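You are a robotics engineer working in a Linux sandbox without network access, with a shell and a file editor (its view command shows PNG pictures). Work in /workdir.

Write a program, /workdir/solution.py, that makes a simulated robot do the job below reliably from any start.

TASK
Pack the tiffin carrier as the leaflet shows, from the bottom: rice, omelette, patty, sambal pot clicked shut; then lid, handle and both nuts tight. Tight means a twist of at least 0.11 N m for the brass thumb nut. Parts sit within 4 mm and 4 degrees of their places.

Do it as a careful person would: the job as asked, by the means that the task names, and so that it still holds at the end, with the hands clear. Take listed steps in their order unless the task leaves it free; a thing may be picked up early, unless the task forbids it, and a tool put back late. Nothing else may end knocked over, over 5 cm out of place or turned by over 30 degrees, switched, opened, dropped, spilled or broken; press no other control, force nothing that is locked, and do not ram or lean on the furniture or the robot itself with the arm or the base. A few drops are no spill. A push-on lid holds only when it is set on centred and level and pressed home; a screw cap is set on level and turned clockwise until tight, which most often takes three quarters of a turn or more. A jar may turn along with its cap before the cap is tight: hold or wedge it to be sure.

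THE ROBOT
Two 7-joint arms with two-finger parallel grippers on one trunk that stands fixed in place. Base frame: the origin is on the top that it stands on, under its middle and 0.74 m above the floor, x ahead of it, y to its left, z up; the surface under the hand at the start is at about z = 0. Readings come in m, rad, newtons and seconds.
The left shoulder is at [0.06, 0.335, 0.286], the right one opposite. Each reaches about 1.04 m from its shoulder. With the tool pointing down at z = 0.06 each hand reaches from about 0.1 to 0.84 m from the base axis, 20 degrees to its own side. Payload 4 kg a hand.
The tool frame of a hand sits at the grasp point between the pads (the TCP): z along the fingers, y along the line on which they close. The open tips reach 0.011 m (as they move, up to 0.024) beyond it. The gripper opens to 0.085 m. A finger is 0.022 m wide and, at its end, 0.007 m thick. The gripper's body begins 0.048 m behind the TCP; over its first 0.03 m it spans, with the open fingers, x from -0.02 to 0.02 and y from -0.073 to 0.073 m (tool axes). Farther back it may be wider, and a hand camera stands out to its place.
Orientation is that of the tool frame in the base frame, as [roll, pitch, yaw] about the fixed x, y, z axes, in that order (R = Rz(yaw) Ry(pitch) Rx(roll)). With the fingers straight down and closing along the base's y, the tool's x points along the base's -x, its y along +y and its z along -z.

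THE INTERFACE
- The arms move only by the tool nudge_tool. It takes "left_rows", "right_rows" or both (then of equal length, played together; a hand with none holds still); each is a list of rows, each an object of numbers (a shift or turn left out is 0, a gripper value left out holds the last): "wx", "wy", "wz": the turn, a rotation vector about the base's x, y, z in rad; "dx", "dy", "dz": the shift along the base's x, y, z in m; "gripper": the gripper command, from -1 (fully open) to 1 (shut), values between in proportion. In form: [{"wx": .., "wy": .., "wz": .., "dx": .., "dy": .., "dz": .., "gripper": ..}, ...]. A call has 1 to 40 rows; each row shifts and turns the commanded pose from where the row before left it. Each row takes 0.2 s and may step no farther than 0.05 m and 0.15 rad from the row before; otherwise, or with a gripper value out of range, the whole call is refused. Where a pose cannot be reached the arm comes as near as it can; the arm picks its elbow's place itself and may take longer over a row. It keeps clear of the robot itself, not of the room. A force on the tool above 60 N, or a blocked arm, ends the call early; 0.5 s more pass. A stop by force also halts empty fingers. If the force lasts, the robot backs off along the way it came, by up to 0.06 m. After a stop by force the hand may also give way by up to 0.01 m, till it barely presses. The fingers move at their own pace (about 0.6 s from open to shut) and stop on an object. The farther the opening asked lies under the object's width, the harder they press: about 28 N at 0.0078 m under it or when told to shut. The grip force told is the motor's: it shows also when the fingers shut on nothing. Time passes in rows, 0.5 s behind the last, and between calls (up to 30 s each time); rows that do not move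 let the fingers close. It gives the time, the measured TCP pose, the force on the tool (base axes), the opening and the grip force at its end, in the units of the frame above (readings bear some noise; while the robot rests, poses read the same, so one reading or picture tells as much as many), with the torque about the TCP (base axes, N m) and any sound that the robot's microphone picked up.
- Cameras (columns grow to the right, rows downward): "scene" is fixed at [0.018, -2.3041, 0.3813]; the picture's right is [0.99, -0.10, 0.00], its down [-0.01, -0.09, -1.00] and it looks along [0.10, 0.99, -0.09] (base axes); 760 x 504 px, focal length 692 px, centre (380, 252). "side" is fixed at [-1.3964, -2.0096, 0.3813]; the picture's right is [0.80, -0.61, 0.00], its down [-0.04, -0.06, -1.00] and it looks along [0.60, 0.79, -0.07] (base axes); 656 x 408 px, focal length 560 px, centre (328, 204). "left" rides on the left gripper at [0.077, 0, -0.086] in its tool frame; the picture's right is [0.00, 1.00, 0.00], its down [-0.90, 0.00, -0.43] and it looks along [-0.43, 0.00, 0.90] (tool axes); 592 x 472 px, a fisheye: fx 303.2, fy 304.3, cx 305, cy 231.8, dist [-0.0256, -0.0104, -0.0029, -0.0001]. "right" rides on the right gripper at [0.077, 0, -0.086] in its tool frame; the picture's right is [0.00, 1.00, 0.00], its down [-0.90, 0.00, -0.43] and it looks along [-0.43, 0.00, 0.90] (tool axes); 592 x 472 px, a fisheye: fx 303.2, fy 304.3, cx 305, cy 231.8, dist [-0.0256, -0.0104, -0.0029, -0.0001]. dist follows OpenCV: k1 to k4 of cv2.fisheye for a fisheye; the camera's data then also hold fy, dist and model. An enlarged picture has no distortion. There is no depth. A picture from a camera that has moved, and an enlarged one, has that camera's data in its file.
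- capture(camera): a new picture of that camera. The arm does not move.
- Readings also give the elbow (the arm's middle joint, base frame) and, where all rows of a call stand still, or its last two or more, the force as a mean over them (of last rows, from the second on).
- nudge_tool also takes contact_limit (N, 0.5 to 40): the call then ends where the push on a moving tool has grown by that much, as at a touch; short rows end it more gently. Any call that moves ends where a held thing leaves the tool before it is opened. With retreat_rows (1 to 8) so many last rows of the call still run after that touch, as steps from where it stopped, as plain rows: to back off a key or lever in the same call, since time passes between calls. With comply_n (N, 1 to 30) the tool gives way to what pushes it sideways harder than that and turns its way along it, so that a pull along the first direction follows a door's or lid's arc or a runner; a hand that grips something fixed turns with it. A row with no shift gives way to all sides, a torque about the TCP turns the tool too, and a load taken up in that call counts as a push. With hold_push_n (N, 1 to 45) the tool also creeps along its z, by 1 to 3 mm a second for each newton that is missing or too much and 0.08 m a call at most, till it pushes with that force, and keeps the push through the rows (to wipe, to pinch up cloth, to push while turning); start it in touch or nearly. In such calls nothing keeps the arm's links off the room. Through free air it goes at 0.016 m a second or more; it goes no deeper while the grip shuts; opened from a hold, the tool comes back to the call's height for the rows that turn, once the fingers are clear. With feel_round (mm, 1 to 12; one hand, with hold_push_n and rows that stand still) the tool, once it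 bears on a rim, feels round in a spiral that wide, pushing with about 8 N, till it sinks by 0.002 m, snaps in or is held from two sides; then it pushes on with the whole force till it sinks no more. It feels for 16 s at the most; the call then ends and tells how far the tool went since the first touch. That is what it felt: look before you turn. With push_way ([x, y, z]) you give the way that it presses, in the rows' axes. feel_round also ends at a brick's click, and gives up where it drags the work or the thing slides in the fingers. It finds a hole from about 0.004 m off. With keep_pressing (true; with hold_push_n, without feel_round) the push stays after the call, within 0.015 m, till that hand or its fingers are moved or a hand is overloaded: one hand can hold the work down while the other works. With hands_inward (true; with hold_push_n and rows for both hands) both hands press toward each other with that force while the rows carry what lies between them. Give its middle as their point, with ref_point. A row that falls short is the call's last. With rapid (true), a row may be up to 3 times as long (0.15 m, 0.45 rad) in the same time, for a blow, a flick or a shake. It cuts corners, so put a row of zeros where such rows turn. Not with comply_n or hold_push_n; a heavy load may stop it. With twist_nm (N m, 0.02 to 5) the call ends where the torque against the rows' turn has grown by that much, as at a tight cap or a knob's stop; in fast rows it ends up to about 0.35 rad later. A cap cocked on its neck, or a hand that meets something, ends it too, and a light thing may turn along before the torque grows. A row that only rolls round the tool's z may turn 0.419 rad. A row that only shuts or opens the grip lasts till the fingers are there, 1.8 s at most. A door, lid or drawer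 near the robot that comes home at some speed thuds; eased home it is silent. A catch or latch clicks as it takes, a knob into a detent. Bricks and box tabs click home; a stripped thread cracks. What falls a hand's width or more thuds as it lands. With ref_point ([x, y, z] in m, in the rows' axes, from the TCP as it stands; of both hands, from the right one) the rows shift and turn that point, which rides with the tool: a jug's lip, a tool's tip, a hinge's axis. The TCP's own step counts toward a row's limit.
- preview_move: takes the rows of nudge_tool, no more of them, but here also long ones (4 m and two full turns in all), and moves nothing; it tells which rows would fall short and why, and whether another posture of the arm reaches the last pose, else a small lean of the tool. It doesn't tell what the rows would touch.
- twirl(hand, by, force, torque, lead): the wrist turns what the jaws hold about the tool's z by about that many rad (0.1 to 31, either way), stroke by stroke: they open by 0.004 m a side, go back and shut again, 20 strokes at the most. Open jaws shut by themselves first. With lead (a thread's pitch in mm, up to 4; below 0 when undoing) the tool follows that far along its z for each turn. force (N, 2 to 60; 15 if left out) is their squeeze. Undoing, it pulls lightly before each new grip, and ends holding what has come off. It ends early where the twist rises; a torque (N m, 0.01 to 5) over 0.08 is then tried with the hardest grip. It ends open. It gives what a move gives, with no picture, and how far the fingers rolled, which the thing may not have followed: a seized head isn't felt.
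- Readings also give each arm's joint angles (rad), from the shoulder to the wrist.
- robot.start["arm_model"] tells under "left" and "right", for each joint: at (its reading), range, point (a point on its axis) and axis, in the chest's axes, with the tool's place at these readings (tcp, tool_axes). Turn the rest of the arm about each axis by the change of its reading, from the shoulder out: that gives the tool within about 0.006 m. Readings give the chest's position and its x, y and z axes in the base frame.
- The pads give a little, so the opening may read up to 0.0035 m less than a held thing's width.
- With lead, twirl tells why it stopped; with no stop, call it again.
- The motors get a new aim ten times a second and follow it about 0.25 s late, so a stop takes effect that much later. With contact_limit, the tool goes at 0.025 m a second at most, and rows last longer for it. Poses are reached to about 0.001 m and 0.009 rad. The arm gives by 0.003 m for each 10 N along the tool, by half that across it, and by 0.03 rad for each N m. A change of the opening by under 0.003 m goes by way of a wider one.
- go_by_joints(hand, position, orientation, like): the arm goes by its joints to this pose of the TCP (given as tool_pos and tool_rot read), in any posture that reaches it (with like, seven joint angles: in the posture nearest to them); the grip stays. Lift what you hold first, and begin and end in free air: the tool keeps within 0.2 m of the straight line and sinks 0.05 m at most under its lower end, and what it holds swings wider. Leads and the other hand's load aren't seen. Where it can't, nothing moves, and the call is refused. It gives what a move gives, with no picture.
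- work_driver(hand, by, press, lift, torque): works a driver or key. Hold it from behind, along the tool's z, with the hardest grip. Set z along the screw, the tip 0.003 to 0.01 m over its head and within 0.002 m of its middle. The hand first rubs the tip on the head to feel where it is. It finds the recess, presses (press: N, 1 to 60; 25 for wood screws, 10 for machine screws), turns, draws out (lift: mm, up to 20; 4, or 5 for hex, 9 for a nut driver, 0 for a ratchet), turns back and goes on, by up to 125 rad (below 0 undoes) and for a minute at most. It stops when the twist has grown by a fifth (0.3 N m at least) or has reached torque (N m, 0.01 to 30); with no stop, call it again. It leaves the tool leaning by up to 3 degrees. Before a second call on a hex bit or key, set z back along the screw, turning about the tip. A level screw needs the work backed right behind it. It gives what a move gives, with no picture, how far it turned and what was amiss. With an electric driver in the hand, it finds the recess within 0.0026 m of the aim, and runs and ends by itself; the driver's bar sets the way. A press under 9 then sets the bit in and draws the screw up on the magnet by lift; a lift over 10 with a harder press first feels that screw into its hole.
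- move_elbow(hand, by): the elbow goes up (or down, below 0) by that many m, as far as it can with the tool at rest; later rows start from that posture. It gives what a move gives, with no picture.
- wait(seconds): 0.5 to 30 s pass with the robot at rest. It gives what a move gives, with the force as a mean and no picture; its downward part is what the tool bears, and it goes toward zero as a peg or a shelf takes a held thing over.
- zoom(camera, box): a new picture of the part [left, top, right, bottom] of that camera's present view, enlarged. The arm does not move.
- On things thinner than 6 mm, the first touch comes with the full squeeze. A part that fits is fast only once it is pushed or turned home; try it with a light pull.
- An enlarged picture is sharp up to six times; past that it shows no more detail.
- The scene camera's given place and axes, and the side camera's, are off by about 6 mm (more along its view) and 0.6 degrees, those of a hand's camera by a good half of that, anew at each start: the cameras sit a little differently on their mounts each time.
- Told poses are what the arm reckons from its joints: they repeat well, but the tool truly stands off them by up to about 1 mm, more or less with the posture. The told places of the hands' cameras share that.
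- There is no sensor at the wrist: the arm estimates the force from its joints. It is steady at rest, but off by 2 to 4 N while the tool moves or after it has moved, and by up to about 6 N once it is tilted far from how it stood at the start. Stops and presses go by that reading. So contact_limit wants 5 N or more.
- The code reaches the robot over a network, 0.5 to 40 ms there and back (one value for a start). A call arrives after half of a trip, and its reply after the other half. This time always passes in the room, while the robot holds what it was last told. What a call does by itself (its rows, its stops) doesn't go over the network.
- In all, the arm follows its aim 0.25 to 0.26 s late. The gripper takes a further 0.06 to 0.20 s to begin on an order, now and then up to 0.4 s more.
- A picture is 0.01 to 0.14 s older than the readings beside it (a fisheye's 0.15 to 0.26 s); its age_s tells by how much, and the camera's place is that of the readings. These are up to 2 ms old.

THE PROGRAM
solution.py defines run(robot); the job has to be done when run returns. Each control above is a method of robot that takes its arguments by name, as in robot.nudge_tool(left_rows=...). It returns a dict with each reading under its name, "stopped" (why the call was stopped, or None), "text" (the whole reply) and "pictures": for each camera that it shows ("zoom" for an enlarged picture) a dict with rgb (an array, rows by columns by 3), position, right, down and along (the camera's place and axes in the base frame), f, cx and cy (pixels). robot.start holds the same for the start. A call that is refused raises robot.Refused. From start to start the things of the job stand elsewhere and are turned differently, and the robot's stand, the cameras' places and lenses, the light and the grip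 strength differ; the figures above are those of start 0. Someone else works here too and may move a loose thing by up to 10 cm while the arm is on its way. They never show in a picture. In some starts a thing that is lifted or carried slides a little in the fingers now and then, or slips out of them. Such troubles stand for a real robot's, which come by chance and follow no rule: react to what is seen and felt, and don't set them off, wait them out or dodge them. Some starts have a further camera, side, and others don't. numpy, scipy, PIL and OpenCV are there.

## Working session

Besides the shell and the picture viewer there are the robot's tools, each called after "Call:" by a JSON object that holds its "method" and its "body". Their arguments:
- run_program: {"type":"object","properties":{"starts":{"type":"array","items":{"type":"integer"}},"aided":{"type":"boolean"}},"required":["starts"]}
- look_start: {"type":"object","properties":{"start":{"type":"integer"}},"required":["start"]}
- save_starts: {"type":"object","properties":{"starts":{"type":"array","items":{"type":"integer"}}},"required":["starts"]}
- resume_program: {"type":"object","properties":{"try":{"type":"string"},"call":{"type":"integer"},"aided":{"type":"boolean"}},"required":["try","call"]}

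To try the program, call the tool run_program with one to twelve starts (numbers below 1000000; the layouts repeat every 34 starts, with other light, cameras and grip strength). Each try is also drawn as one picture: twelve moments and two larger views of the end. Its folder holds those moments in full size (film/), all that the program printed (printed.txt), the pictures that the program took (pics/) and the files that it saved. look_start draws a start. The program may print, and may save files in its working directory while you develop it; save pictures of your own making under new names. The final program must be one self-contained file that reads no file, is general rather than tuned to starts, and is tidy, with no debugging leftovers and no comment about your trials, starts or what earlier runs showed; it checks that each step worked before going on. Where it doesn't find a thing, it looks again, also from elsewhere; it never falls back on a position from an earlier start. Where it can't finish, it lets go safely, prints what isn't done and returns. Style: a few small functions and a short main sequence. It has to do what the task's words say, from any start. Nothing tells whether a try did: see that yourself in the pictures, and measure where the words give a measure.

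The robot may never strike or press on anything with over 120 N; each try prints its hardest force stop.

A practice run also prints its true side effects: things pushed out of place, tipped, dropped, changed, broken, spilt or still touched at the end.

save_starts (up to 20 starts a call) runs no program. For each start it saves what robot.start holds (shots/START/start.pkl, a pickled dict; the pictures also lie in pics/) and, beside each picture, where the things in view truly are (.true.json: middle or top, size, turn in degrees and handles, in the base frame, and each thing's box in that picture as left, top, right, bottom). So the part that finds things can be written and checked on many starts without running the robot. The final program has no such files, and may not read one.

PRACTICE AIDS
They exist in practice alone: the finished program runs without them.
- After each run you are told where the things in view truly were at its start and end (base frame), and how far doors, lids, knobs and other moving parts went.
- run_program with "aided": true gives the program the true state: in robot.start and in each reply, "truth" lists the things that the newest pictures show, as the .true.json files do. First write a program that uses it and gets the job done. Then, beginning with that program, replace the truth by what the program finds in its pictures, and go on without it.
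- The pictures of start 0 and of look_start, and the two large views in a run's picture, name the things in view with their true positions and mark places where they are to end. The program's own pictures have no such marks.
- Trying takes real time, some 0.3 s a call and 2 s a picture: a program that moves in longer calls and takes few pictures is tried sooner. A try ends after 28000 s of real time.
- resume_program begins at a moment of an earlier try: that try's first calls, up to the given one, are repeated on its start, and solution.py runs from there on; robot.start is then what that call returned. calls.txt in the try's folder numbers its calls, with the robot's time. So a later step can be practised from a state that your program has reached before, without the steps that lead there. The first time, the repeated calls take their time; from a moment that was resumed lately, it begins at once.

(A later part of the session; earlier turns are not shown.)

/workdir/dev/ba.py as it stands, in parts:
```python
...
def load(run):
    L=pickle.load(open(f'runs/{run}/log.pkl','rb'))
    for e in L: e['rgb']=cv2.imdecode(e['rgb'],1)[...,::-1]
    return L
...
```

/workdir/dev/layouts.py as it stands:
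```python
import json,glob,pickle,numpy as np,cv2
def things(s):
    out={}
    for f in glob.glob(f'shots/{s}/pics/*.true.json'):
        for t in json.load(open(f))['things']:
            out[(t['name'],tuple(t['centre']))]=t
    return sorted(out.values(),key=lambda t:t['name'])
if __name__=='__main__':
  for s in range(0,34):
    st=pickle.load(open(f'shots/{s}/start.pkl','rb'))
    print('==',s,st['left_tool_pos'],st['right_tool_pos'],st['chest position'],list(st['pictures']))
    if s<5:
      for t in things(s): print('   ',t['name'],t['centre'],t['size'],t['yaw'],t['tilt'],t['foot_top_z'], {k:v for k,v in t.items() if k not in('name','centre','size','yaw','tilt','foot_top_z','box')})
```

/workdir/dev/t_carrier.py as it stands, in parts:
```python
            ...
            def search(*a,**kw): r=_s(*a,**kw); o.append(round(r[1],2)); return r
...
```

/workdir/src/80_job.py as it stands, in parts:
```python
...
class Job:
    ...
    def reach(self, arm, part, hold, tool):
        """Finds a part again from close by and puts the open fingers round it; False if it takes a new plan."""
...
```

```bash
cd /workdir && python - <<'E'
import pickle
for r,h,ns in (('010_start6','right',range(739,751)),('010_start1','right',range(624,634)),('010_start1','left',range(562,579)),('010_start21','right',range(611,628))):
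  L=pickle.load(open(f'runs/{r}/spy.pkl','rb')); print(r)
  for i in ns:
    n,k,e=L[i]; print(i,n[:5],e[h+'_joint angles'],e[h+'_elbow'],e[h+'_tool_pos'],e.get('strokes',''))
print(list(e))
E
```

```text
010_start6
739 nudge [0.813, 0.258, -0.035, 1.744, 0.012, 1.138, 0.082] [0.1381, -0.2561, 0.6931] [0.3212, -0.0369, 0.2519] 
740 twirl [0.695, 0.262, -0.185, 1.749, 0.054, 1.126, 0.031] [0.1461, -0.2649, 0.693] [0.3212, -0.0366, 0.2508] 4
741 nudge [0.702, 0.265, -0.185, 1.744, 0.061, 1.134, 0.023] [0.147, -0.264, 0.6919] [0.3212, -0.0365, 0.2508] 
742 twirl [0.634, 0.269, -0.274, 1.747, 0.089, 1.129, -0.01] [0.152, -0.269, 0.6921] [0.3211, -0.0364, 0.2504] 4
743 nudge [0.627, 0.274, -0.276, 1.742, 0.084, 1.136, 0.005] [0.1542, -0.2689, 0.6911] [0.3212, -0.0364, 0.2503] 
744 twirl [0.592, 0.281, -0.328, 1.742, 0.108, 1.134, -0.024] [0.158, -0.2709, 0.6911] [0.3212, -0.0367, 0.249] 4
745 nudge [0.586, 0.276, -0.328, 1.749, 0.101, 1.126, -0.017] [0.1569, -0.272, 0.6909] [0.3211, -0.0368, 0.2489] 
746 twirl [0.565, 0.276, -0.358, 1.756, 0.115, 1.117, -0.026] [0.1579, -0.2749, 0.691] [0.321, -0.0367, 0.2479] 4
747 nudge [0.562, 0.281, -0.358, 1.751, 0.11, 1.122, -0.019] [0.16, -0.274, 0.691] [0.3212, -0.0367, 0.2479] 
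748 twirl [0.548, 0.284, -0.37, 1.752, 0.11, 1.121, -0.024] [0.162, -0.2749, 0.69] [0.321, -0.0372, 0.2461] 4
749 nudge [0.555, 0.29, -0.37, 1.745, 0.117, 1.129, -0.024] [0.1629, -0.2728, 0.6901] [0.321, -0.037, 0.2461] 
750 twirl [0.803, 0.271, -0.045, 1.752, 0.014, 1.124, -1.778] [0.141, -0.253, 0.6911] [0.3214, -0.0365, 0.2451] 4
010_start1
624 nudge [1.108, 0.571, -0.066, 1.257, 0.037, 1.311, 0.389] [0.166, -0.1291, 0.6399] [0.2779, 0.1547, 0.2512] 
625 twirl [1.398, 0.583, 0.447, 1.279, -0.246, 1.326, -2.532] [0.106, -0.101, 0.636] [0.2778, 0.1545, 0.2505] 3
626 nudge [0.979, 0.597, -0.307, 1.244, 0.176, 1.33, 0.279] [0.1959, -0.138, 0.6351] [0.2776, 0.1546, 0.2504] 
627 nudge [0.974, 0.592, -0.309, 1.255, 0.173, 1.318, 0.281] [0.1958, -0.1409, 0.636] [0.2777, 0.1545, 0.2504] 
628 twirl [1.396, 0.583, 0.445, 1.283, -0.248, 1.319, -2.539] [0.1058, -0.101, 0.6361] [0.278, 0.1548, 0.2491] 3
629 nudge [1.737, 1.243, 2.005, 1.309, -1.342, 2.053, -3.061] [0.008, 0.0669, 0.416] [0.2774, 0.1535, 0.2481] 
630 nudge [1.737, 1.241, 2.005, 1.312, -1.34, 2.053, -3.067] [0.0077, 0.067, 0.417] [0.2776, 0.1522, 0.2483] 
631 nudge [1.737, 1.241, 2.005, 1.319, -1.337, 2.051, -3.06] [0.0077, 0.067, 0.417] [0.2779, 0.1504, 0.2484] 
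632 twirl [1.815, 0.881, 1.386, 1.297, -0.864, 1.676, -0.11] [-0.0092, -0.0081, 0.549] [0.2347, 0.1541, 0.2458] 0
633 nudge [1.778, 0.838, 1.405, 1.164, -0.846, 1.794, -0.155] [0.005, -0.018, 0.5631] [0.2363, 0.1567, 0.2972] 
010_start1
562 nudge [0.0, -0.131, -0.164, 2.169, -0.024, 1.1, 0.724] [0.004, 0.335, 0.7031] [0.2803, 0.2863, 0.2506] 
563 nudge [0.0, -0.133, -0.162, 2.168, -0.026, 1.103, 0.724] [0.003, 0.335, 0.7029] [0.2803, 0.2859, 0.2517] 
564 twirl [0.066, -0.136, -0.117, 2.175, -0.01, 1.098, 0.689] [0.0031, 0.339, 0.7032] [0.2798, 0.2854, 0.2511] 4
565 nudge [0.065, -0.131, -0.106, 2.171, -0.021, 1.103, 0.716] [0.005, 0.339, 0.7029] [0.2797, 0.2853, 0.2511] 
566 twirl [0.099, -0.127, -0.07, 2.173, -0.019, 1.101, 0.723] [0.0069, 0.3411, 0.7029] [0.2797, 0.2859, 0.2501] 4
567 nudge [0.099, -0.134, -0.073, 2.178, -0.017, 1.094, 0.71] [0.0041, 0.341, 0.703] [0.2796, 0.2859, 0.2501] 
568 nudge [0.099, -0.131, -0.072, 2.175, -0.017, 1.094, 0.712] [0.0051, 0.341, 0.703] [0.2807, 0.2859, 0.25] 
569 twirl [0.115, -0.136, -0.065, 2.183, -0.01, 1.087, 0.7] [0.0029, 0.3421, 0.7031] [0.2794, 0.2865, 0.2488] 4
570 nudge [0.113, -0.127, -0.061, 2.176, -0.014, 1.094, 0.705] [0.007, 0.3411, 0.7027] [0.2802, 0.286, 0.2489] 
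571 twirl [0.134, -0.131, -0.042, 2.182, -0.012, 1.089, 0.707] [0.006, 0.3429, 0.703] [0.2793, 0.2864, 0.248] 4
572 nudge [0.134, -0.126, -0.04, 2.178, -0.012, 1.089, 0.709] [0.0078, 0.3419, 0.7031] [0.281, 0.2864, 0.2478] 
573 nudge [0.134, -0.129, -0.042, 2.182, -0.012, 1.089, 0.707] [0.007, 0.3432, 0.7031] [0.2802, 0.2863, 0.2479] 
574 twirl [0.136, -0.126, -0.033, 2.183, -0.019, 1.086, 0.714] [0.0078, 0.3419, 0.7029] [0.2797, 0.2862, 0.2463] 4
575 nudge [0.138, -0.124, -0.042, 2.182, -0.01, 1.087, 0.7] [0.0087, 0.3431, 0.703] [0.2798, 0.2861, 0.2463] 
576 nudge [0.14, -0.131, -0.044, 2.187, -0.007, 1.08, 0.695] [0.0061, 0.343, 0.7029] [0.2796, 0.2861, 0.2462] 
577 nudge [0.14, -0.127, -0.044, 2.185, -0.007, 1.08, 0.696] [0.0079, 0.343, 0.703] [0.2806, 0.2863, 0.2464] 
578 twirl [0.002, -0.136, -0.162, 2.19, -0.024, 1.072, -0.436] [0.0021, 0.3362, 0.7029] [0.2799, 0.2865, 0.2459] 5
010_start21
611 nudge [1.117, 0.318, -0.072, 1.665, 0.019, 1.159, 0.606] [0.122, -0.215, 0.6859] [0.2204, 0.0571, 0.2509] 
612 twirl [1.405, 0.316, 0.312, 1.682, -0.113, 1.154, -2.403] [0.087, -0.2001, 0.685] [0.22, 0.0579, 0.25] 3
613 nudge [2.066, 0.744, 1.587, 1.705, -0.756, 1.477, -3.063] [-0.0672, -0.07, 0.5909] [0.2199, 0.0583, 0.2501] 
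614 nudge [2.066, 0.742, 1.585, 1.705, -0.756, 1.477, -3.061] [-0.0671, -0.0701, 0.592] [0.2199, 0.0582, 0.2502] 
615 nudge [2.066, 0.742, 1.585, 1.705, -0.756, 1.477, -3.061] [-0.0671, -0.0701, 0.592] [0.2199, 0.0582, 0.2502] 
616 twirl [1.395, 0.312, 0.304, 1.689, -0.115, 1.147, -0.581] [0.089, -0.202, 0.686] [0.22, 0.0566, 0.2492] 4
617 nudge [1.18, 0.319, 0.016, 1.667, -0.016, 1.159, 0.632] [0.115, -0.21, 0.6848] [0.22, 0.0566, 0.2491] 
618 nudge [1.185, 0.316, 0.014, 1.67, -0.007, 1.155, 0.632] [0.114, -0.211, 0.6862] [0.2199, 0.0567, 0.2492] 
619 twirl [1.407, 0.323, 0.311, 1.677, -0.106, 1.159, -2.41] [0.0878, -0.1979, 0.684] [0.22, 0.0575, 0.248] 3
620 nudge [0.953, 0.34, -0.302, 1.66, 0.108, 1.159, 0.52] [0.1449, -0.22, 0.683] [0.2203, 0.0572, 0.248] 
621 twirl [1.262, 0.312, 0.113, 1.686, -0.037, 1.138, -2.475] [0.105, -0.208, 0.6859] [0.2202, 0.0567, 0.2467] 3
622 nudge [0.792, 0.374, -0.529, 1.656, 0.199, 1.171, 0.426] [0.1701, -0.227, 0.6788] [0.2199, 0.0566, 0.2469] 
623 nudge [0.787, 0.368, -0.531, 1.663, 0.194, 1.161, 0.429] [0.1689, -0.2288, 0.6801] [0.2199, 0.0566, 0.2469] 
624 twirl [1.23, 0.312, 0.072, 1.686, -0.024, 1.133, -2.494] [0.1078, -0.209, 0.6861] [0.2196, 0.0576, 0.246] 3
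625 nudge [0.764, 0.384, -0.574, 1.655, 0.22, 1.169, 0.4] [0.176, -0.228, 0.677] [0.2197, 0.058, 0.246] 
626 nudge [0.759, 0.382, -0.576, 1.656, 0.22, 1.169, 0.412] [0.176, -0.2291, 0.6769] [0.2204, 0.0571, 0.246] 
627 twirl [1.028, 0.33, -0.197, 1.672, 0.065, 1.143, -1.323] [0.1339, -0.2171, 0.6837] [0.2196, 0.0575, 0.2457] 4
['stopped', 'text', 't', 'left_tool_pos', 'left_tool_rot', 'left_wrist_force', 'left_mean force', 'left_torque', 'left_width', 'left_grip_force', 'left_joint angles', 'left_elbow', 'right_tool_pos', 'right_tool_rot', 'right_wrist_force', 'right_mean force', 'right_torque', 'right_width', 'right_grip_force', 'right_joint angles', 'right_elbow', 'chest position', 'chest axes', 'fingers rolled', 'strokes', 'truth', 'wall']
```

```bash
cd /workdir && for s in 3 33 31; do echo == $s; grep -n -m1 -B6 -A8 "fell short" runs/010_start$s/out.txt | cut -c1-200; done; python - <<'E'
import pickle,glob,re,collections
for r in sorted(glob.glob('runs/010*')):
  L=pickle.load(open(f'{r}/spy.pkl','rb')); out=[]
  for i,(n,k,e) in enumerate(L):
    t=e.get('text','')+e.get('refused','')
    m=re.search(r'(out of reach[^\n]*)',t)
    if m or 'refused' in e: out.append((i,n[:5],(m.group(1)[50:170] if m else e['refused'][:150])))
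  print(r,len(out)); 
  for o in out[:5]: print('   ',o)
E
```

```text
== 3
95-[335 516s]   locate sambal pot 0.83 at [322.38 111.74 141.11] tilt 1.0 | err [-0.52 -1.07] foot 143 tilt 0 moved 0.3
96-[335 516s]  seated [  0.13  -0.02 133.14   0.98  -0.33 149.65]
97-[335 516s] PACK pot lid
98-[335 516s]  plan pot lid left lean 0 
99-[346 540s]   locate pot lid 0.97 at [ 191.52 -314.75    8.12] tilt 0.0 | err [0.52 0.25] foot 8 tilt 0 moved 1.8
100-[353 549s]   squeeze w 48.0 g 24.5
101:trouble: the left arm fell short
102-trouble: the left arm fell short
103-trouble: the left arm fell short
104-trouble: the left arm fell short
105-trouble: the left arm fell short
106-Traceback (most recent call last):
107-  File "solution.py", line 1381, in run
108-    try: globals().get('main',_run)(SPY)
109-         ~~~~~~~~~~~~~~~~~~~~~~~~~~^^^^^
== 33
10-[56 80s]   hold 0.67 [-0.06  0.21 -0.47 -0.02  0.11  0.15] at [309.41   6.27 187.66] tilt 0.6 | err [0.59 0.13] foot 188 tilt 0 dyaw 0.7 g 32.1
11-[57 88s]   lower -0.5 F [-0.8, -1.1, 2.9] off [-0.08 -0.68] stop
12-[61 92s]   locate tin 0.77 at [309.84   6.4   12.44] tilt 0.2 | err [0.75 0.35] foot 13 tilt 0 dyaw 0.5 moved 0.3
13-[61 92s]  seated [  -0.35   -0.35    4.53    0.39   -0.72 -179.81]
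14-[61 92s] PACK rice
15-[61 92s]  plan rice right lean 0 
16:trouble: the right arm fell short
17-[84 128s] survey 12 board [323.32   6.49   0.25] frame [309.47   6.74  90.29]
18-[84 128s] PACK rice
19-[84 128s]  plan rice right lean 0 
20-trouble: the right arm fell short
21-[107 174s] survey 12 board [324.84   7.04   0.1 ] frame [309.47   6.74  90.29]
22-[107 174s] PACK rice
23-[107 174s]  plan rice right lean 0 
24-trouble: the right arm fell short
== 31
12-[61 100s]   locate tin 0.84 at [371.16 113.95  12.92] tilt 0.9 | err [-0.57  0.21] foot 12 tilt 1 dyaw 0.2 moved 0.2
13-[61 100s]  seated [  0.49   0.03   4.86   0.15  -0.6  179.53]
14-[61 100s] PACK rice
15-[61 100s]  plan rice left lean 16 relay
16-[69 119s]   locate rice 0.72 at [147.53 489.12   4.42] tilt 8.7 | err [0.19 0.18] foot -2 tilt 9 moved 1.6
17-[86 142s]   squeeze w 53.1 g 3.8
18:trouble: the left arm fell short
19-[116 192s] survey 12 board [336.93 104.54   0.49] frame [371.33 113.46 110.68]
20-[116 192s] PACK rice
21-[116 192s]  plan rice right lean 34 relay
22-trouble: the rice is not where it was
23-[140 259s] survey 12 board [336.4  104.58   0.49] frame [371.33 113.46 110.68]
24-[140 259s] PACK rice
25-[140 259s]  plan rice right lean 0 
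26-trouble: the rice is not where it was
runs/010_start1 3
    (629, 'nudge', 'w 15 (row 15: joint 6, 7 at its end (1 is at the shoulder); short by 0.002 m and 0.087 rad)')
    (630, 'nudge', 'w 1 (row 1: joint 6, 7 at its end (1 is at the shoulder); short by 0.001 m and 0.07 rad)')
    (631, 'nudge', 'w 1 (row 1: joint 6, 7 at its end (1 is at the shoulder); short by 0.001 m and 0.07 rad)')
runs/010_start10 0
runs/010_start21 3
    (613, 'nudge', "w 17 (row 17: the arm would meet the robot's body; short by 0.0 m and 0.087 rad)")
    (614, 'nudge', "w 1 (row 1: the arm would meet the robot's body; short by 0.0 m and 0.087 rad)")
    (615, 'nudge', "w 1 (row 1: the arm would meet the robot's body; short by 0.0 m and 0.087 rad)")
runs/010_start3 10
    (355, 'nudge', 'w 4 (row 4: the arm would meet the other arm; short by 0.024 m and 0.0 rad)')
    (356, 'nudge', 'w 1 (row 1: the arm would meet the other arm; short by 0.024 m and 0.0 rad)')
    (357, 'nudge', 'w 1 (row 1: the arm would meet the other arm; short by 0.024 m and 0.0 rad)')
    (358, 'nudge', 'w 1 (row 1: the arm would meet the other arm; short by 0.024 m and 0.0 rad)')
    (359, 'nudge', 'w 1 (row 1: the arm would meet the other arm; short by 0.024 m and 0.0 rad)')
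runs/010_start30 12
    (686, 'nudge', 'w 14 (row 14: joint 6, 7 at its end (1 is at the shoulder); short by 0.001 m and 0.087 rad)')
    (687, 'nudge', 'w 1 (row 1: joint 6, 7 at its end (1 is at the shoulder); short by 0.001 m and 0.07 rad)')
    (688, 'nudge', 'w 1 (row 1: joint 6, 7 at its end (1 is at the shoulder); short by 0.001 m and 0.087 rad)')
    (694, 'nudge', 'w 14 (row 14: joint 6, 7 at its end (1 is at the shoulder); short by 0.001 m and 0.087 rad)')
    (695, 'nudge', 'w 1 (row 1: joint 6, 7 at its end (1 is at the shoulder); short by 0.001 m and 0.07 rad)')
runs/010_start31 2
    (94, 'nudge', 'w 4 (row 4: the arm would meet the other arm; short by 0.015 m and 0.0 rad)')
    (95, 'nudge', 'w 1 (row 1: the arm would meet the other arm; short by 0.026 m and 0.0 rad)')
runs/010_start33 10
    (64, 'nudge', 'w 5 (row 5: the arm would meet the other arm; short by 0.013 m and 0.0 rad)')
    (65, 'nudge', 'w 1 (row 1: the arm would meet the other arm; short by 0.025 m and 0.0 rad)')
    (88, 'nudge', 'w 5 (row 5: the arm would meet the other arm; short by 0.016 m and 0.0 rad)')
    (89, 'nudge', 'w 1 (row 1: the arm would meet the other arm; short by 0.026 m and 0.0 rad)')
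    (111, 'nudge', 'w 5 (row 5: the arm would meet the other arm; short by 0.014 m and 0.0 rad)')
runs/010_start4 0
runs/010_start5 0
runs/010_start6 0
runs/010_start7 0
runs/010_start9 0
```

```bash
cd /workdir && python - <<'E'
import pickle,numpy as np
for r,ns in (('010_start3',(345,353,354,355)),('010_start31',(86,92,93,94)),('010_start33',(62,63,64))):
  L=pickle.load(open(f'runs/{r}/spy.pkl','rb')); print(r)
  for i in ns:
    n,k,e=L[i]
    if 't' in e: print(i,n[:5],*[(h[0],e[h+'_tool_pos'],np.round(np.degrees(e[h+'_tool_rot'])).tolist(),e[h+'_elbow'],e[h+'_joint angles']) for h in ('left','right')],sep='\n    ')
print(L[0][2]['arm_model']['left'])
E
python dev/calls.py 010_start31 69-96 | cut -c1-170; grep -c . dev/layouts.py; cat dev/t_plan.py
```

```text
010_start3
345
    wait
    ('l', [0.1912, -0.317, 0.0815], [180.0, -0.0, -80.0], [0.14, -0.0252, 0.498], [1.363, 1.044, -0.016, 0.873, 0.016, 1.223, 0.019])
    ('r', [0.3362, -0.6196, 0.3801], [180.0, -0.0, 90.0], [0.1181, -0.3931, 0.6981], [-0.768, 0.204, 0.061, 1.393, -0.016, 1.545, 2.402])
353
    nudge
    ('l', [0.1913, -0.3149, 0.0323], [180.0, -0.0, -80.0], [0.1429, -0.035, 0.4779], [1.361, 1.096, -0.019, 0.923, 0.019, 1.121, 0.017])
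    ('r', [0.3362, -0.6196, 0.3801], [180.0, -0.0, 90.0], [0.1181, -0.3931, 0.6981], [-0.768, 0.204, 0.061, 1.393, -0.016, 1.545, 2.402])
354
    nudge
    ('l', [0.192, -0.3152, 0.0826], [180.0, -0.0, -80.0], [0.141, -0.0231, 0.4999], [1.36, 1.038, -0.023, 0.881, 0.021, 1.218, 0.017])
    ('r', [0.3363, -0.6196, 0.3801], [180.0, -0.0, 90.0], [0.1181, -0.3931, 0.6981], [-0.768, 0.204, 0.061, 1.393, -0.016, 1.545, 2.402])
355
    nudge
    ('l', [0.1912, -0.3143, 0.2014], [-180.0, -0.0, -80.0], [0.137, -0.0039, 0.5291], [1.36, 0.955, -0.028, 0.675, 0.024, 1.51, 0.017])
    ('r', [0.3362, -0.6196, 0.3801], [180.0, -0.0, 90.0], [0.1181, -0.3931, 0.6981], [-0.768, 0.204, 0.061, 1.393, -0.016, 1.545, 2.402])
010_start31
86
    nudge
    ('l', [0.15, 0.4931, 0.0334], [175.0, 16.0, 28.0], [0.202, 0.506, 0.6411], [-0.867, 0.564, 0.161, 2.435, -0.066, 0.428, 0.571])
    ('r', [0.3382, -0.6196, 0.38], [-180.0, 0.0, 90.0], [0.1181, -0.3959, 0.6969], [-0.782, 0.209, 0.033, 1.386, -0.005, 1.548, 2.389])
92
    go_by
    ('l', [0.0899, -0.16, 0.3292], [180.0, -0.0, -60.0], [0.081, 0.154, 0.6671], [1.48, 0.436, -0.045, 1.227, 0.021, 1.478, -0.475])
    ('r', [0.3382, -0.6196, 0.38], [-180.0, 0.0, 90.0], [0.118, -0.396, 0.697], [-0.782, 0.209, 0.033, 1.386, -0.005, 1.548, 2.389])
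93
    nudge
    ('l', [0.0898, -0.1607, 0.3013], [180.0, 23.0, -60.0], [0.1181, 0.046, 0.5911], [1.389, 0.759, -0.073, 0.831, -0.113, 1.923, -0.421])
    ('r', [0.3382, -0.6196, 0.3801], [-180.0, 0.0, 90.0], [0.118, -0.396, 0.697], [-0.782, 0.209, 0.033, 1.386, -0.005, 1.548, 2.389])
94
    nudge
    ('l', [0.0899, -0.1606, 0.203], [-180.0, 23.0, -59.0], [0.1172, 0.0341, 0.5798], [1.398, 0.799, -0.045, 1.068, -0.113, 1.646, -0.384])
    ('r', [0.3382, -0.6196, 0.38], [-180.0, 0.0, 90.0], [0.1191, -0.3959, 0.6969], [-0.782, 0.209, 0.033, 1.386, -0.005, 1.548, 2.389])
010_start33
62
    nudge
    ('l', [0.3225, 0.4936, 0.3802], [-180.0, 0.0, -90.0], [0.052, 0.334, 0.7071], [-0.255, -0.021, 0.3, 1.646, 0.007, 1.515, 2.124])
    ('r', [0.2577, -0.005, 0.3304], [180.0, 1.0, 103.0], [0.1119, -0.2759, 0.7], [0.876, 0.182, -0.187, 1.585, 0.044, 1.382, 0.738])
63
    go_by
    ('l', [0.3224, 0.4937, 0.3802], [-180.0, 0.0, -90.0], [0.052, 0.334, 0.7071], [-0.257, -0.021, 0.3, 1.646, 0.007, 1.515, 2.124])
    ('r', [0.0627, 0.168, 0.3297], [180.0, 0.0, 90.0], [0.0709, -0.1439, 0.6631], [1.538, 0.459, -0.045, 1.189, 0.023, 1.499, -0.01])
64
    nudge
    ('l', [0.3225, 0.4937, 0.3802], [-180.0, 0.0, -90.0], [0.052, 0.334, 0.7071], [-0.257, -0.021, 0.3, 1.646, 0.007, 1.515, 2.124])
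    ('r', [0.0625, 0.1664, 0.2011], [180.0, -0.0, 90.0], [0.0718, -0.116, 0.6479], [1.541, 0.534, -0.035, 1.491, 0.021, 1.115, -0.01])
{'at': [-0.57282, 0.47037, -1.16867, 1.39696, 0.43145, 1.54915, 2.57907], 'range': [[-3.05433, 3.05433], [-2.19911, 2.19911], [-3.05433, 3.05433], [0.03491, 2.53073], [-3.05433, 3.05433], [-2.04204, 2.04204], [-3.05433, 3.05433]], 'point': [[0.06, 0.33, -0.1283], [0.0571, 0.3345, 0.0], [0.1338, 0.3916, 0.1876], [0.2109, 0.4383, 0.3778], [0.3841, 0.3223, 0.3761], [0.4736, 0.2657, 0.374], [0.4738, 0.2656, 0.2065]], 'axis': [[0.0, 0.0, -1.0], [-0.542, 0.8404, 0.0], [0.3809, 0.2457, 0.8914], [0.4773, 0.7735, -0.4171], [0.8459, -0.533, -0.0205], [0.5331, 0.846, 0.001], [0.0016, 0.0002, -1.0]], 'slides': [False, False, False, False, False, False, False], 'tcp': [0.474, 0.2656, 0.0645], 'tool_axes': [[-1.0, -0.0002, -0.0016], [-0.0002, 1.0, 0.0002], [0.0016, 0.0002, -1.0]]}
--
69 zoom     
70 nudge_tool 2 rows [-1. -1.  0.] [ 0.  -0.5  0. ]  -> t120.0 l [159.2 502.8  81.9] [175.7  15.4  28.6] w72.5 g0.0 F[-2.2  0.4  0.3]    ['head pan, tilt: [0.141, 1.052]'
71 nudge_tool 2 rows [0. 0. 0.] [-0.5  0.   0. ]  -> t121.0 l [159.2 503.   81.8] [175.2  15.5  28.5] w72.5 g0.1 F[-1.7  1.1  0.1]    ['head pan, tilt: [0.141, 1.052]']
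72 nudge_tool 10 rows [ -9.3  -9.9 -48. ] [ 0.1 -0.  -0.1] {'contact_limit': 9} -> t123.5 l [150.1 492.6  33.3] [175.1  15.6  28.5] w72.5 g0.0 F[-3.5  0.  -1.5]    ['head
73 nudge_tool 3 rows [0. 0. 0.] [0. 0. 0.] grip 59.9  -> t125.0 l [150.2 492.7  33.5] [175.6  15.3  28.6] w60.3 g0.0 F[-2.2  0.7 -1.1]    ['head pan, tilt: [0.141, 1.052]
74 nudge_tool 3 rows [0. 0. 0.] [0. 0. 0.] grip 54.7  -> t126.3 l [150.2 492.7  33.5] [175.6  15.4  28.6] w54.5 g0.4 F[-2.1  1.  -1. ]    ['head pan, tilt: [0.141, 1.052]
75 nudge_tool 3 rows [0. 0. 0.] [0. 0. 0.] grip 59.4  -> t127.7 l [150.2 492.7  33.4] [175.6  15.4  28.6] w59.2 g0.1 F[-1.7  0.9 -1. ]    ['head pan, tilt: [0.141, 1.052]
76 nudge_tool 3 rows [0. 0. 0.] [0. 0. 0.] grip 54.2  -> t129.0 l [150.1 492.6  33.4] [175.6  15.4  28.6] w54.5 g0.0 F[-1.7  1.1 -0.8]    ['head pan, tilt: [0.141, 1.052]
77 nudge_tool 3 rows [0. 0. 0.] [0. 0. 0.] grip 58.9  -> t130.1 l [150.1 492.6  33.4] [175.6  15.4  28.6] w59.2 g0.1 F[-1.6  1.  -0.6]    ['head pan, tilt: [0.141, 1.052]
78 nudge_tool 3 rows [0. 0. 0.] [0. 0. 0.] grip 53.7  -> t131.4 l [150.1 493.1  33.5] [175.7  15.4  28.6] w53.6 g1.6 F[-1.3  1.5 -0.9]    ['head pan, tilt: [0.141, 1.052]
79 nudge_tool 3 rows [0. 0. 0.] [0. 0. 0.] grip 58.4  -> t132.8 l [150.  493.2  33.5] [175.2  15.5  28.5] w58.9 g0.1 F[-1.4  0.4 -2. ]    ['head pan, tilt: [0.141, 1.052]
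80 nudge_tool 3 rows [0. 0. 0.] [0. 0. 0.] grip 53.2  -> t134.1 l [150.  493.2  33.5] [175.2  15.5  28.5] w53.6 g1.6 F[-1.5  0.5 -1.6]    ['head pan, tilt: [0.141, 1.052]
81 nudge_tool 3 rows [0. 0. 0.] [0. 0. 0.] grip 57.9  -> t135.2 l [150.  493.2  33.4] [175.2  15.5  28.5] w58.3 g0.2 F[-1.5  0.6 -1.6]    ['head pan, tilt: [0.141, 1.052]
82 nudge_tool 3 rows [0. 0. 0.] [0. 0. 0.] grip 52.7  -> t136.5 l [150.  493.2  33.4] [175.2  15.5  28.5] w53.6 g2.3 F[-1.3  0.4 -1.4]    ['head pan, tilt: [0.141, 1.052]
83 nudge_tool 3 rows [0. 0. 0.] [0. 0. 0.] grip 57.4  -> t137.8 l [150.  493.2  33.4] [175.2  15.5  28.5] w57.1 g0.0 F[-1.5  0.8 -1.7]    ['head pan, tilt: [0.141, 1.052]
84 nudge_tool 3 rows [0. 0. 0.] [0. 0. 0.] grip 52.2  -> t139.2 l [150.  493.2  33.4] [175.2  15.5  28.5] w53.6 g2.1 F[-1.6  0.8 -1.4]    ['head pan, tilt: [0.141, 1.052]
85 nudge_tool 3 rows [0. 0. 0.] [0. 0. 0.] grip 56.9  -> t140.3 l [150.  493.1  33.4] [175.2  15.5  28.5] w57.1 g0.1 F[-1.4  0.9 -1.6]    ['head pan, tilt: [0.141, 1.052]
86 nudge_tool 3 rows [0. 0. 0.] [0. 0. 0.] grip 51.7  -> t141.6 l [150.  493.1  33.4] [175.2  15.5  28.5] w53.1 g3.8 F[-1.4  0.6 -1.5]    ['head pan, tilt: [0.141, 1.052]
87 nudge_tool 6 rows [ 9.7 10.  48. ] [0. 0. 0.]  -> t143.3 l [159.9 503.8  81.8] [175.2  15.5  28.5] w53.1 g4.2 F[-1.4 -1.9 -1.8]    ['head pan, tilt: [0.141, 1.052]']
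88 nudge_tool 7 rows [  0.    0.  248.2] [0. 0. 0.]  -> t145.3 l [159.8 502.7 330. ] [175.3  15.3  28.5] w53.1 g4.5 F[-1.8  0.8 -1.2]    ['head pan, tilt: [0.141, 1.052]'
89 nudge_tool 1 rows [0.1 1.1 0. ] [-0.2  0.1  0. ]  -> t146.0 l [160.  504.8 330. ] [175.2  15.5  28.5] w53.1 g4.0 F[-1.4  0.8 -0.6]    ['head pan, tilt: [0.141, 1.052]'
90 go_by_joints [456.1 478.9 330. ] like [-0.35, 0.26, 0.0, 1.47, 0.0, 1.4, 0.22] -> t148.5 l [455.2 478.2 331. ] [179.9   0.1   7.1] w53.1 g4.5 F[-0.3 -0.2 -1.2] J[-0.38
91 go_by_joints [466.1 222.4 330. ] like [0.27, 0.26, 0.0, 1.47, -0.0, 1.4, -0.01] -> t151.5 l [466.2 223.4 329.9] [-180.     0.1  -15. ] w53.1 g4.5 F[-1.7  2.1 -0.4] J[0
92 go_by_joints [  89.9 -160.6  330. ] like [1.51, 0.45, 0.0, 1.2, 0.0, 1.49, -0.47] -> t155.4 l [  89.9 -160.   329.2] [180.   -0.1 -60.1] w53.1 g3.9 F[-0.8 -0.4 -1.8] J
93 nudge_tool 5 rows [ -0.   -0.6 -29.2] [20.  11.5  0.1]  -> t156.9 l [  89.8 -160.7  301.3] [179.8  23.2 -60.2] w53.1 g4.4 F[-1.5  0.1 -0.7]    ['head pan, tilt: [0.141
94 nudge_tool 8 rows [   0.1    0.1 -226.5] [-0.2 -0.3  0.1]  -> t158.2 l [  89.9 -160.6  203. ] [-179.7   22.9  -59.5] w53.1 g3.8 F[-2.1  1.2 -0.7]    ['left hand out of
95 nudge_tool 5 rows [  -0.     0.  -128.2] [-0.1  0.3 -0.4]  -> t158.9 l [  89.9 -160.6  203.3] [-179.7   22.8  -59.5] w53.1 g4.4 F[-2.4  1.5 -0.3]    ['left hand out of
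96 nudge_tool 3 rows [ 0.   0.  96.7] [0. 0. 0.]  -> t160.1 l [  90.  -160.5  299.7] [-179.8   22.6  -59.5] w53.1 g4.0 F[-1.6  1.5 -2.6]    ['head pan, tilt: [0.141, 1.05
13
exec(open('dev/geo2.py').read())
import time,warnings; warnings.simplefilter('ignore')
NAMES={'enamel tin':TIN,'enamel lid':LID,'spring onion omelette':OMELETTE,'brass thumb nut':NUT,'potato patty':PATTY,'sambal pot':POT,'rice mound':RICE,'sambal pot lid':POT_LID,'tiffin frame':FRAME,'carrying handle':HANDLE}
SEATS=[(TIN,0,3),(RICE,0,6),(TIN,0,45),(OMELETTE,0,48),(TIN,0,87),(PATTY,0,90),(TIN,0,129),(POT,0,132),(POT_LID,0,149),(LID,0,171),(HANDLE,0,194),(NUT,66,208),(NUT,-66,208)]
class R: pass
OFF=[]
for s in map(int,sys.argv[1:]) if sys.argv[1:] else range(34):
    T,B=truth_of(s)
    if B is None: continue
    rb=R(); rb.start=pickle.load(open(f'shots/{s}/start.pkl','rb')); arms=[Arm(rb,h) for h in HANDS]; sc=Scene(B); t0=time.time()
    for t in T:
        if 'leaflet' in t['name']: sc.leaflet=pose((*t['centre'][:2],0))@turn(z=np.radians(t['yaw']+90))
        elif t['name'] in NAMES:
            k=NAMES[t['name']]; P=sc.resting(k,np.array(t['centre']),np.radians(t['yaw']))[0]
            if abs(np.degrees(lean(P))-t['tilt'])>5:
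                l=apply(inverse(B),t['centre'])[:2]; by=abs(l)-BOARD_HALF; o=B[:3,:2]@(np.sign(l)*(by==by.max())); P=sc.lying(k,np.array(t['centre']),np.radians(t['yaw']),np.radians(t['tilt']),o)
            if k is FRAME: sc.frame=Part(k,P)
            else: sc.loose.append(Part(k,P))
    out=[]
    for k,x,z in SEATS:
        c=[p for p in sc.loose if p.kind is k]; seat=sc.frame.place@shift(x*MM,0,z*MM); tips=apply(sc.frame.place,np.array([[66,0,222],[-66,0,222]] if not x else [[x,0,222]])*MM)
        if c:
          p=min(c,key=lambda p:(apply(inverse(B),p.middle)[1]<0,p.middle[0])); o=k.name[:3]+':'
          try:
            for i in range(3):
                pl=Planner(sc,p); arm,hold,tool,spot=pl.plan(arms,seat,tips); o+=arm.hand[0].upper()+'%.0f'%(pl.room(tool,hand_boxes(k.span*MM+PICK_GAP)).clip(0,.099)*1e3)
                if spot is None: break
                o+='(%.0f)>'%np.degrees(lean(tool)); p.place=sc.resting(k,apply(spot@inverse(hold),UP*.005),heading(spot@inverse(hold)))[0]
            tl,v,m=pl.seating(arm,seat,hold,tips); OFF.extend(np.linalg.norm(((w@arm.mount)[:3,3]-tp)[:2]) for w,tp in zip(v,tips)); o+='/%.0f'%(pl.room(tl,hand_boxes(k.span*MM+RELEASE_GAP))*1e3)
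          except Trouble as e: o+='FAIL'
          out.append(o); sc.loose.remove(p)
        sc.stack.append(Part(k,shift(x*MM,0,z*MM)))
    print(s,'%.0fs'%(time.time()-t0),*out,flush=True)
print(np.percentile(OFF,[50,80,90,95,99,100]))
```

```bash
cd /workdir && for s in 10 4 5; do echo == $s; awk '/PACK rice/{f=1} f' runs/010_start$s/out.txt | cut -c1-170 | head -32; done; grep -h -A3 "locate rice" runs/010_start{1,3,6,7,9,21,30}/out.txt | grep -v rod | cut -c1-170
```

```text
== 10
[61 105s] PACK rice
[61 105s]  plan rice left lean 34 relay
[67 115s]   locate rice 0.62 at [147.8  261.76  -0.01] tilt 0.1 | err [-1.21 -0.24] foot 0 tilt 0 moved 0.3
[85 141s]   squeeze w 53.0 g 3.9
[86 142s]   ! nudge_tool  stopped in row 3 (left hand): the held thing left the tool; the commanded pose is now the measured one
trouble: stopped in row 3 (left hand): the held thing left the tool; the commanded pose is now the measured one
[103 168s] survey 12 board [337.36 -87.51   0.03] frame [311.26 -74.1    1.21]
[103 168s] PACK rice
[103 168s]  plan rice left lean 34 relay
[109 189s]   locate rice 0.62 at [146.97 262.14  -0.06] tilt 0.1 | err [-0.05 -0.85] foot 0 tilt 0 moved 1.6
[130 217s]   squeeze w 53.0 g 3.2
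[131 218s]   ! nudge_tool  stopped in row 4 (left hand): the held thing left the tool; the commanded pose is now the measured one
trouble: stopped in row 4 (left hand): the held thing left the tool; the commanded pose is now the measured one
[147 243s] survey 12 board [337.73 -86.59   0.08] frame [311.26 -74.1    1.21]
[147 243s] PACK rice
[147 243s]  plan rice left lean 34 relay
[153 263s]   locate rice 0.63 at [148.   261.53   0.1 ] tilt 0.0 | err [-0.99 -0.47] foot 0 tilt 0 moved 1.1
[174 290s]   squeeze w 53.0 g 2.9
[175 291s]   ! nudge_tool  stopped in row 4 (left hand): the held thing left the tool; the commanded pose is now the measured one
trouble: stopped in row 4 (left hand): the held thing left the tool; the commanded pose is now the measured one
[191 316s] survey 12 board [337.56 -87.14   0.06] frame [311.26 -74.1    1.21]
[191 316s] PACK rice
[191 316s]  plan rice left lean 34 relay
[197 339s]   locate rice 0.63 at [148.11 261.86  -0.04] tilt 0.2 | err [-0.93 -0.13] foot 0 tilt 0 moved 1.5
[215 363s]   squeeze w 52.6 g 3.1
[216 364s]   ! nudge_tool  stopped in row 3 (left hand): the held thing left the tool; the commanded pose is now the measured one
trouble: stopped in row 3 (left hand): the held thing left the tool; the commanded pose is now the measured one
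[232 389s] survey 12 board [336.84 -87.34  -0.11] frame [311.26 -74.1    1.21]
[232 389s] PACK rice
[232 389s]  plan rice left lean 34 relay
[238 413s]   locate rice 0.62 at [148.33 262.6   -0.1 ] tilt 0.0 | err [-0.68 -0.39] foot 0 tilt 0 moved 1.2
[255 436s]   squeeze w 53.0 g 2.5
== 4
[62 96s] PACK rice
[62 96s]  plan rice left lean 34 relay
[70 114s]   locate rice 0.66 at [163.04 364.19   4.82] tilt 9.8 | err [0.41 0.17] foot -2 tilt 11 moved 0.9
[84 134s]   squeeze w 52.8 g 3.3
[90 147s]   lower 2.1 F [0.4, 1.3, 1.7] off [ 0.16 -0.23] 
[92 150s]  plan rice left lean 0 
[98 160s]   locate rice 0.84 at [376.43 531.79  -0.09] tilt 0.0 | err [ 0.44 -0.21] foot 0 tilt 0 moved 1.0
[106 171s]   squeeze w 55.2 g 2.9
[112 182s]   ! nudge_tool thud 
[114 182s]   rod 0.61 [-0.69  1.04  0.03] err [-0.27  0.49 -0.41]
[117 185s]   rod 0.74 [-0.64  1.05  0.02] err [0.06 0.86 0.21]
trouble: the rice does not show between the fingers
[128 203s]   lower 1.3 F [-1.7, 0.7, -0.1] off [0.86 0.71] 
[147 234s] survey 12 board [336.45  10.85   0.08] frame [247.93  39.32 142.22]
[147 234s] PACK rice
[147 234s]  plan rice right lean 0 
[153 253s]   locate rice 0.69 at [212.39 149.99   8.11] tilt 0.0 | err [ 0.39 -0.02] foot 8 tilt 0 moved 1.3
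[161 264s]   squeeze w 55.2 g 3.0
[168 272s]   rod 0.68 [-0.16 -0.99  0.03] err [-0.42 -0.51 -0.41]
[171 275s]   rod 0.78 [-0.52 -1.15  0.03] err [-0.48 -0.28  0.21]
[174 282s]   hold 0.78 [ 0.19  0.02  0.4   0.   -0.11  0.  ] at [247.43  38.6  254.81] tilt 0.1 | err [0.41 0.64] foot 255 tilt 0 g 2.4
[175 288s]   ! nudge_tool thud stopped in row 16 (right hand): the held thing left the tool; the commanded pose is now the measured one
trouble: stopped in row 16 (right hand): the held thing left the tool; the commanded pose is now the measured one
[182 301s]   lower 1.8 F [2.4, -1.1, -0.7] off [-0.15  0.09] 
[201 331s] survey 12 board [336.18  12.81   0.07] frame [247.59  38.25 142.06]
[201 331s] PACK rice
[201 331s]  plan rice left lean 45 relay
trouble: the rice is not where it was
[223 391s] survey 12 board [337.5   11.89  -0.14] frame [247.59  38.25 142.06]
[223 391s] PACK rice
[223 391s]  plan rice left lean 45 relay
trouble: the rice is not where it was
== 5
[58 94s] PACK rice
[58 94s]  plan rice left lean 23 relay
[64 104s]   locate rice 0.63 at [203.12 409.8    8.38] tilt 0.6 | err [1.28 0.87] foot 8 tilt 0 moved 2.1
[83 131s]   squeeze w 52.5 g 3.6
[88 140s]   ! go_by_joints thud stopped (left hand): the held thing left the tool; the commanded pose is now the measured one
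trouble: stopped (left hand): the held thing left the tool; the commanded pose is now the measured one
[104 165s] survey 12 board [333.93   3.23  -0.18] frame [342.22  27.71 153.18]
[104 165s] PACK rice
[104 165s]  plan rice left lean 45 relay
trouble: the rice is not where it was
[126 224s] survey 12 board [334.09   5.14  -0.22] frame [342.22  27.71 153.18]
[126 224s] PACK rice
[126 224s]  plan rice left lean 45 relay
trouble: the rice is not where it was
[148 283s] survey 12 board [334.03   3.42  -0.19] frame [342.22  27.71 153.18]
[148 283s] PACK rice
[148 283s]  plan rice left lean 45 relay
trouble: the rice is not where it was
[170 343s] survey 12 board [334.3    2.75  -0.27] frame [342.22  27.71 153.18]
[170 343s] PACK rice
[170 343s]  plan rice left lean 45 relay
trouble: the rice is not where it was
Traceback (most recent call last):
  File "solution.py", line 1381, in run
    try: globals().get('main',_run)(SPY)
         ~~~~~~~~~~~~~~~~~~~~~~~~~~^^^^^
  File "solution.py", line 1308, in run
    job.insist(job.pack, kind, shift(x * MM, 0, z * MM))
    ~~~~~~~~~~^^^^^^^^^^^^^^^^^^^^^^^^^^^^^^^^^^^^^^^^^^
  File "solution.py", line 1300, in insist
    raise Trouble("too many attempts")
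<run_path>.Trouble: too many attempts
[88 168s]   locate rice 0.69 at [191.33 598.91   7.8 ] tilt 0.1 | err [ 0.35 -0.08] foot 8 tilt 0 moved 1.0
[96 180s]   ! nudge_tool  stopped in row 3 (left hand): the held thing left the tool; the commanded pose is now the measured one
[96 180s]   squeeze w 55.3 g 2.7
[104 198s]   lower 2.0 F [-0.2, -0.1, 0.6] off [ 0.21 -0.94] 
--
[116 224s]   locate rice 0.69 at [276.17  -9.99   8.14] tilt 0.0 | err [0.18 0.01] foot 8 tilt 0 moved 1.2
[124 236s]   squeeze w 54.9 g 3.2
--
[147 273s]   locate rice 0.77 at [281.17 219.22  18.3 ] tilt 0.5 | err [1.08 0.33] foot 17 tilt 0 moved 1.4
[147 273s]  seated [  1.02  -1.23  10.39   0.02   0.07 119.82]
[147 273s] PACK tin
[147 273s]  plan tin left lean 0 
--
[69 118s]   locate rice 0.71 at [168.27 106.24   5.76] tilt 11.1 | err [0.3  0.26] foot -1 tilt 12 moved 2.2
[75 128s]   ! nudge_tool  stopped in row 3 (right hand): the held thing left the tool; the commanded pose is now the measured one
[77 131s]   squeeze w 55.2 g 3.3
--
[100 168s]   locate rice 0.68 at [322.88 111.08  17.63] tilt 0.4 | err [0.93 0.16] foot 17 tilt 0 moved 0.2
[100 168s]  seated [  0.1   -0.7    9.66   0.11  -0.13 119.99]
[100 168s] PACK tin
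[100 168s]  plan tin left lean 0 
--
[66 107s]   locate rice 0.67 at [208.59 387.75   8.23] tilt 0.4 | err [1.69 0.8 ] foot 8 tilt 0 moved 2.3
[81 128s]   squeeze w 53.2 g 2.8
[88 140s]   lower 2.1 F [1.6, -0.1, -1.1] off [-0.43  0.21] 
[90 143s]  plan rice left lean 0 
[97 152s]   locate rice 0.87 at [456.51 510.11  -0.04] tilt 0.0 | err [0.51 0.11] foot 0 tilt 0 moved 0.8
[104 162s]   squeeze w 55.2 g 2.6
--
[127 197s]   locate rice 0.68 at [307.64  25.    17.78] tilt 0.5 | err [0.49 0.01] foot 17 tilt 1 moved 0.1
[127 197s]  seated [ 0.7   0.23  9.86 -0.27  0.08 60.24]
[127 197s] PACK tin
[127 197s]  plan tin left lean 0 
--
[73 127s]   locate rice 0.71 at [334.12 210.7    7.95] tilt 0.1 | err [ 0.14 -0.32] foot 8 tilt 0 moved 0.2
[79 135s]   squeeze w 55.1 g 3.1
--
[103 171s]   locate rice 0.64 at [162.91 -60.52  17.58] tilt 0.4 | err [-0.19 -0.51] foot 17 tilt 0 moved 1.0
[103 171s]  seated [ 0.05 -0.57  9.82  0.15  0.1  59.87]
[103 171s] PACK tin
[103 171s]  plan tin left lean 0 
--
[64 100s]   locate rice 0.60 at [173.51 345.02   7.2 ] tilt 13.1 | err [-0.01  0.03] foot -2 tilt 14 moved 0.8
[88 133s]   squeeze w 52.0 g 3.3
[94 152s]   lower 1.2 F [-1.4, 0.1, 0.7] off [-0.51 -0.7 ] 
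[96 155s]  plan rice left lean 0 
[102 171s]   locate rice 0.82 at [560.75 312.62   0.11] tilt 0.0 | err [-0.26 -0.38] foot 0 tilt 0 moved 2.3
[115 189s]   squeeze w 54.7 g 3.5
--
[140 225s]   locate rice 0.69 at [322.49  12.03  18.58] tilt 0.3 | err [0.56 0.03] foot 17 tilt 0 moved 1.2
[140 225s]  seated [-0.53 -0.69 10.66  0.18 -0.12 59.86]
[140 225s] PACK tin
[140 225s]  plan tin left lean 0 
--
[70 126s]   locate rice 0.72 at [228.25 346.99   7.99] tilt 0.1 | err [ 0.28 -0.03] foot 8 tilt 0 moved 1.5
[85 147s]   squeeze w 53.6 g 2.9
[94 165s]   lower 1.0 F [1.4, -0.7, 1.4] off [0.36 0.15] 
[96 167s]  plan rice left lean 0 
[102 176s]   locate rice 0.73 at [  97.41 -107.16   -0.01] tilt 0.0 | err [-0.58 -0.16] foot 0 tilt 0 moved 0.1
[113 191s]   ! nudge_tool  stopped in row 3 (left hand): the held thing left the tool; the commanded pose is now the measured one
[113 191s]   squeeze w 54.7 g 2.5
--
[139 228s]   locate rice 0.60 at [236.96  -6.96  19.02] tilt 0.3 | err [ 0.89 -0.01] foot 17 tilt 0 moved 1.0
[139 228s]  seated [-0.64 -0.98 11.18  0.07 -0.15 63.98]
[139 228s] PACK tin
[139 228s]  plan tin left lean 0 
--
[68 113s]   locate rice 0.76 at [273.52 236.85   8.19] tilt 0.0 | err [ 0.52 -0.15] foot 8 tilt 0 moved 1.0
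[84 134s]   squeeze w 54.1 g 3.3
[91 147s]   lower 1.3 F [2.8, -0.2, 0.5] off [ 0.25 -0.69] 
[93 150s]  plan rice left lean 0 
[99 160s]   locate rice 0.74 at [119.68 -87.49   0.01] tilt 0.1 | err [-0.34 -0.5 ] foot 0 tilt 0 moved 0.8
[109 174s]   ! nudge_tool  stopped in row 1 (left hand): the held thing left the tool; the commanded pose is now the measured one
[109 174s]   squeeze w 54.7 g 2.5
--
[137 215s]   locate rice 0.59 at [323.42 -86.91  18.18] tilt 0.1 | err [ 0.4  -0.91] foot 17 tilt 0 moved 0.7
[137 215s]  seated [-0.34 -0.15 10.22  0.17  0.17 60.35]
[137 215s] PACK tin
[137 215s]  plan tin left lean 0 
```

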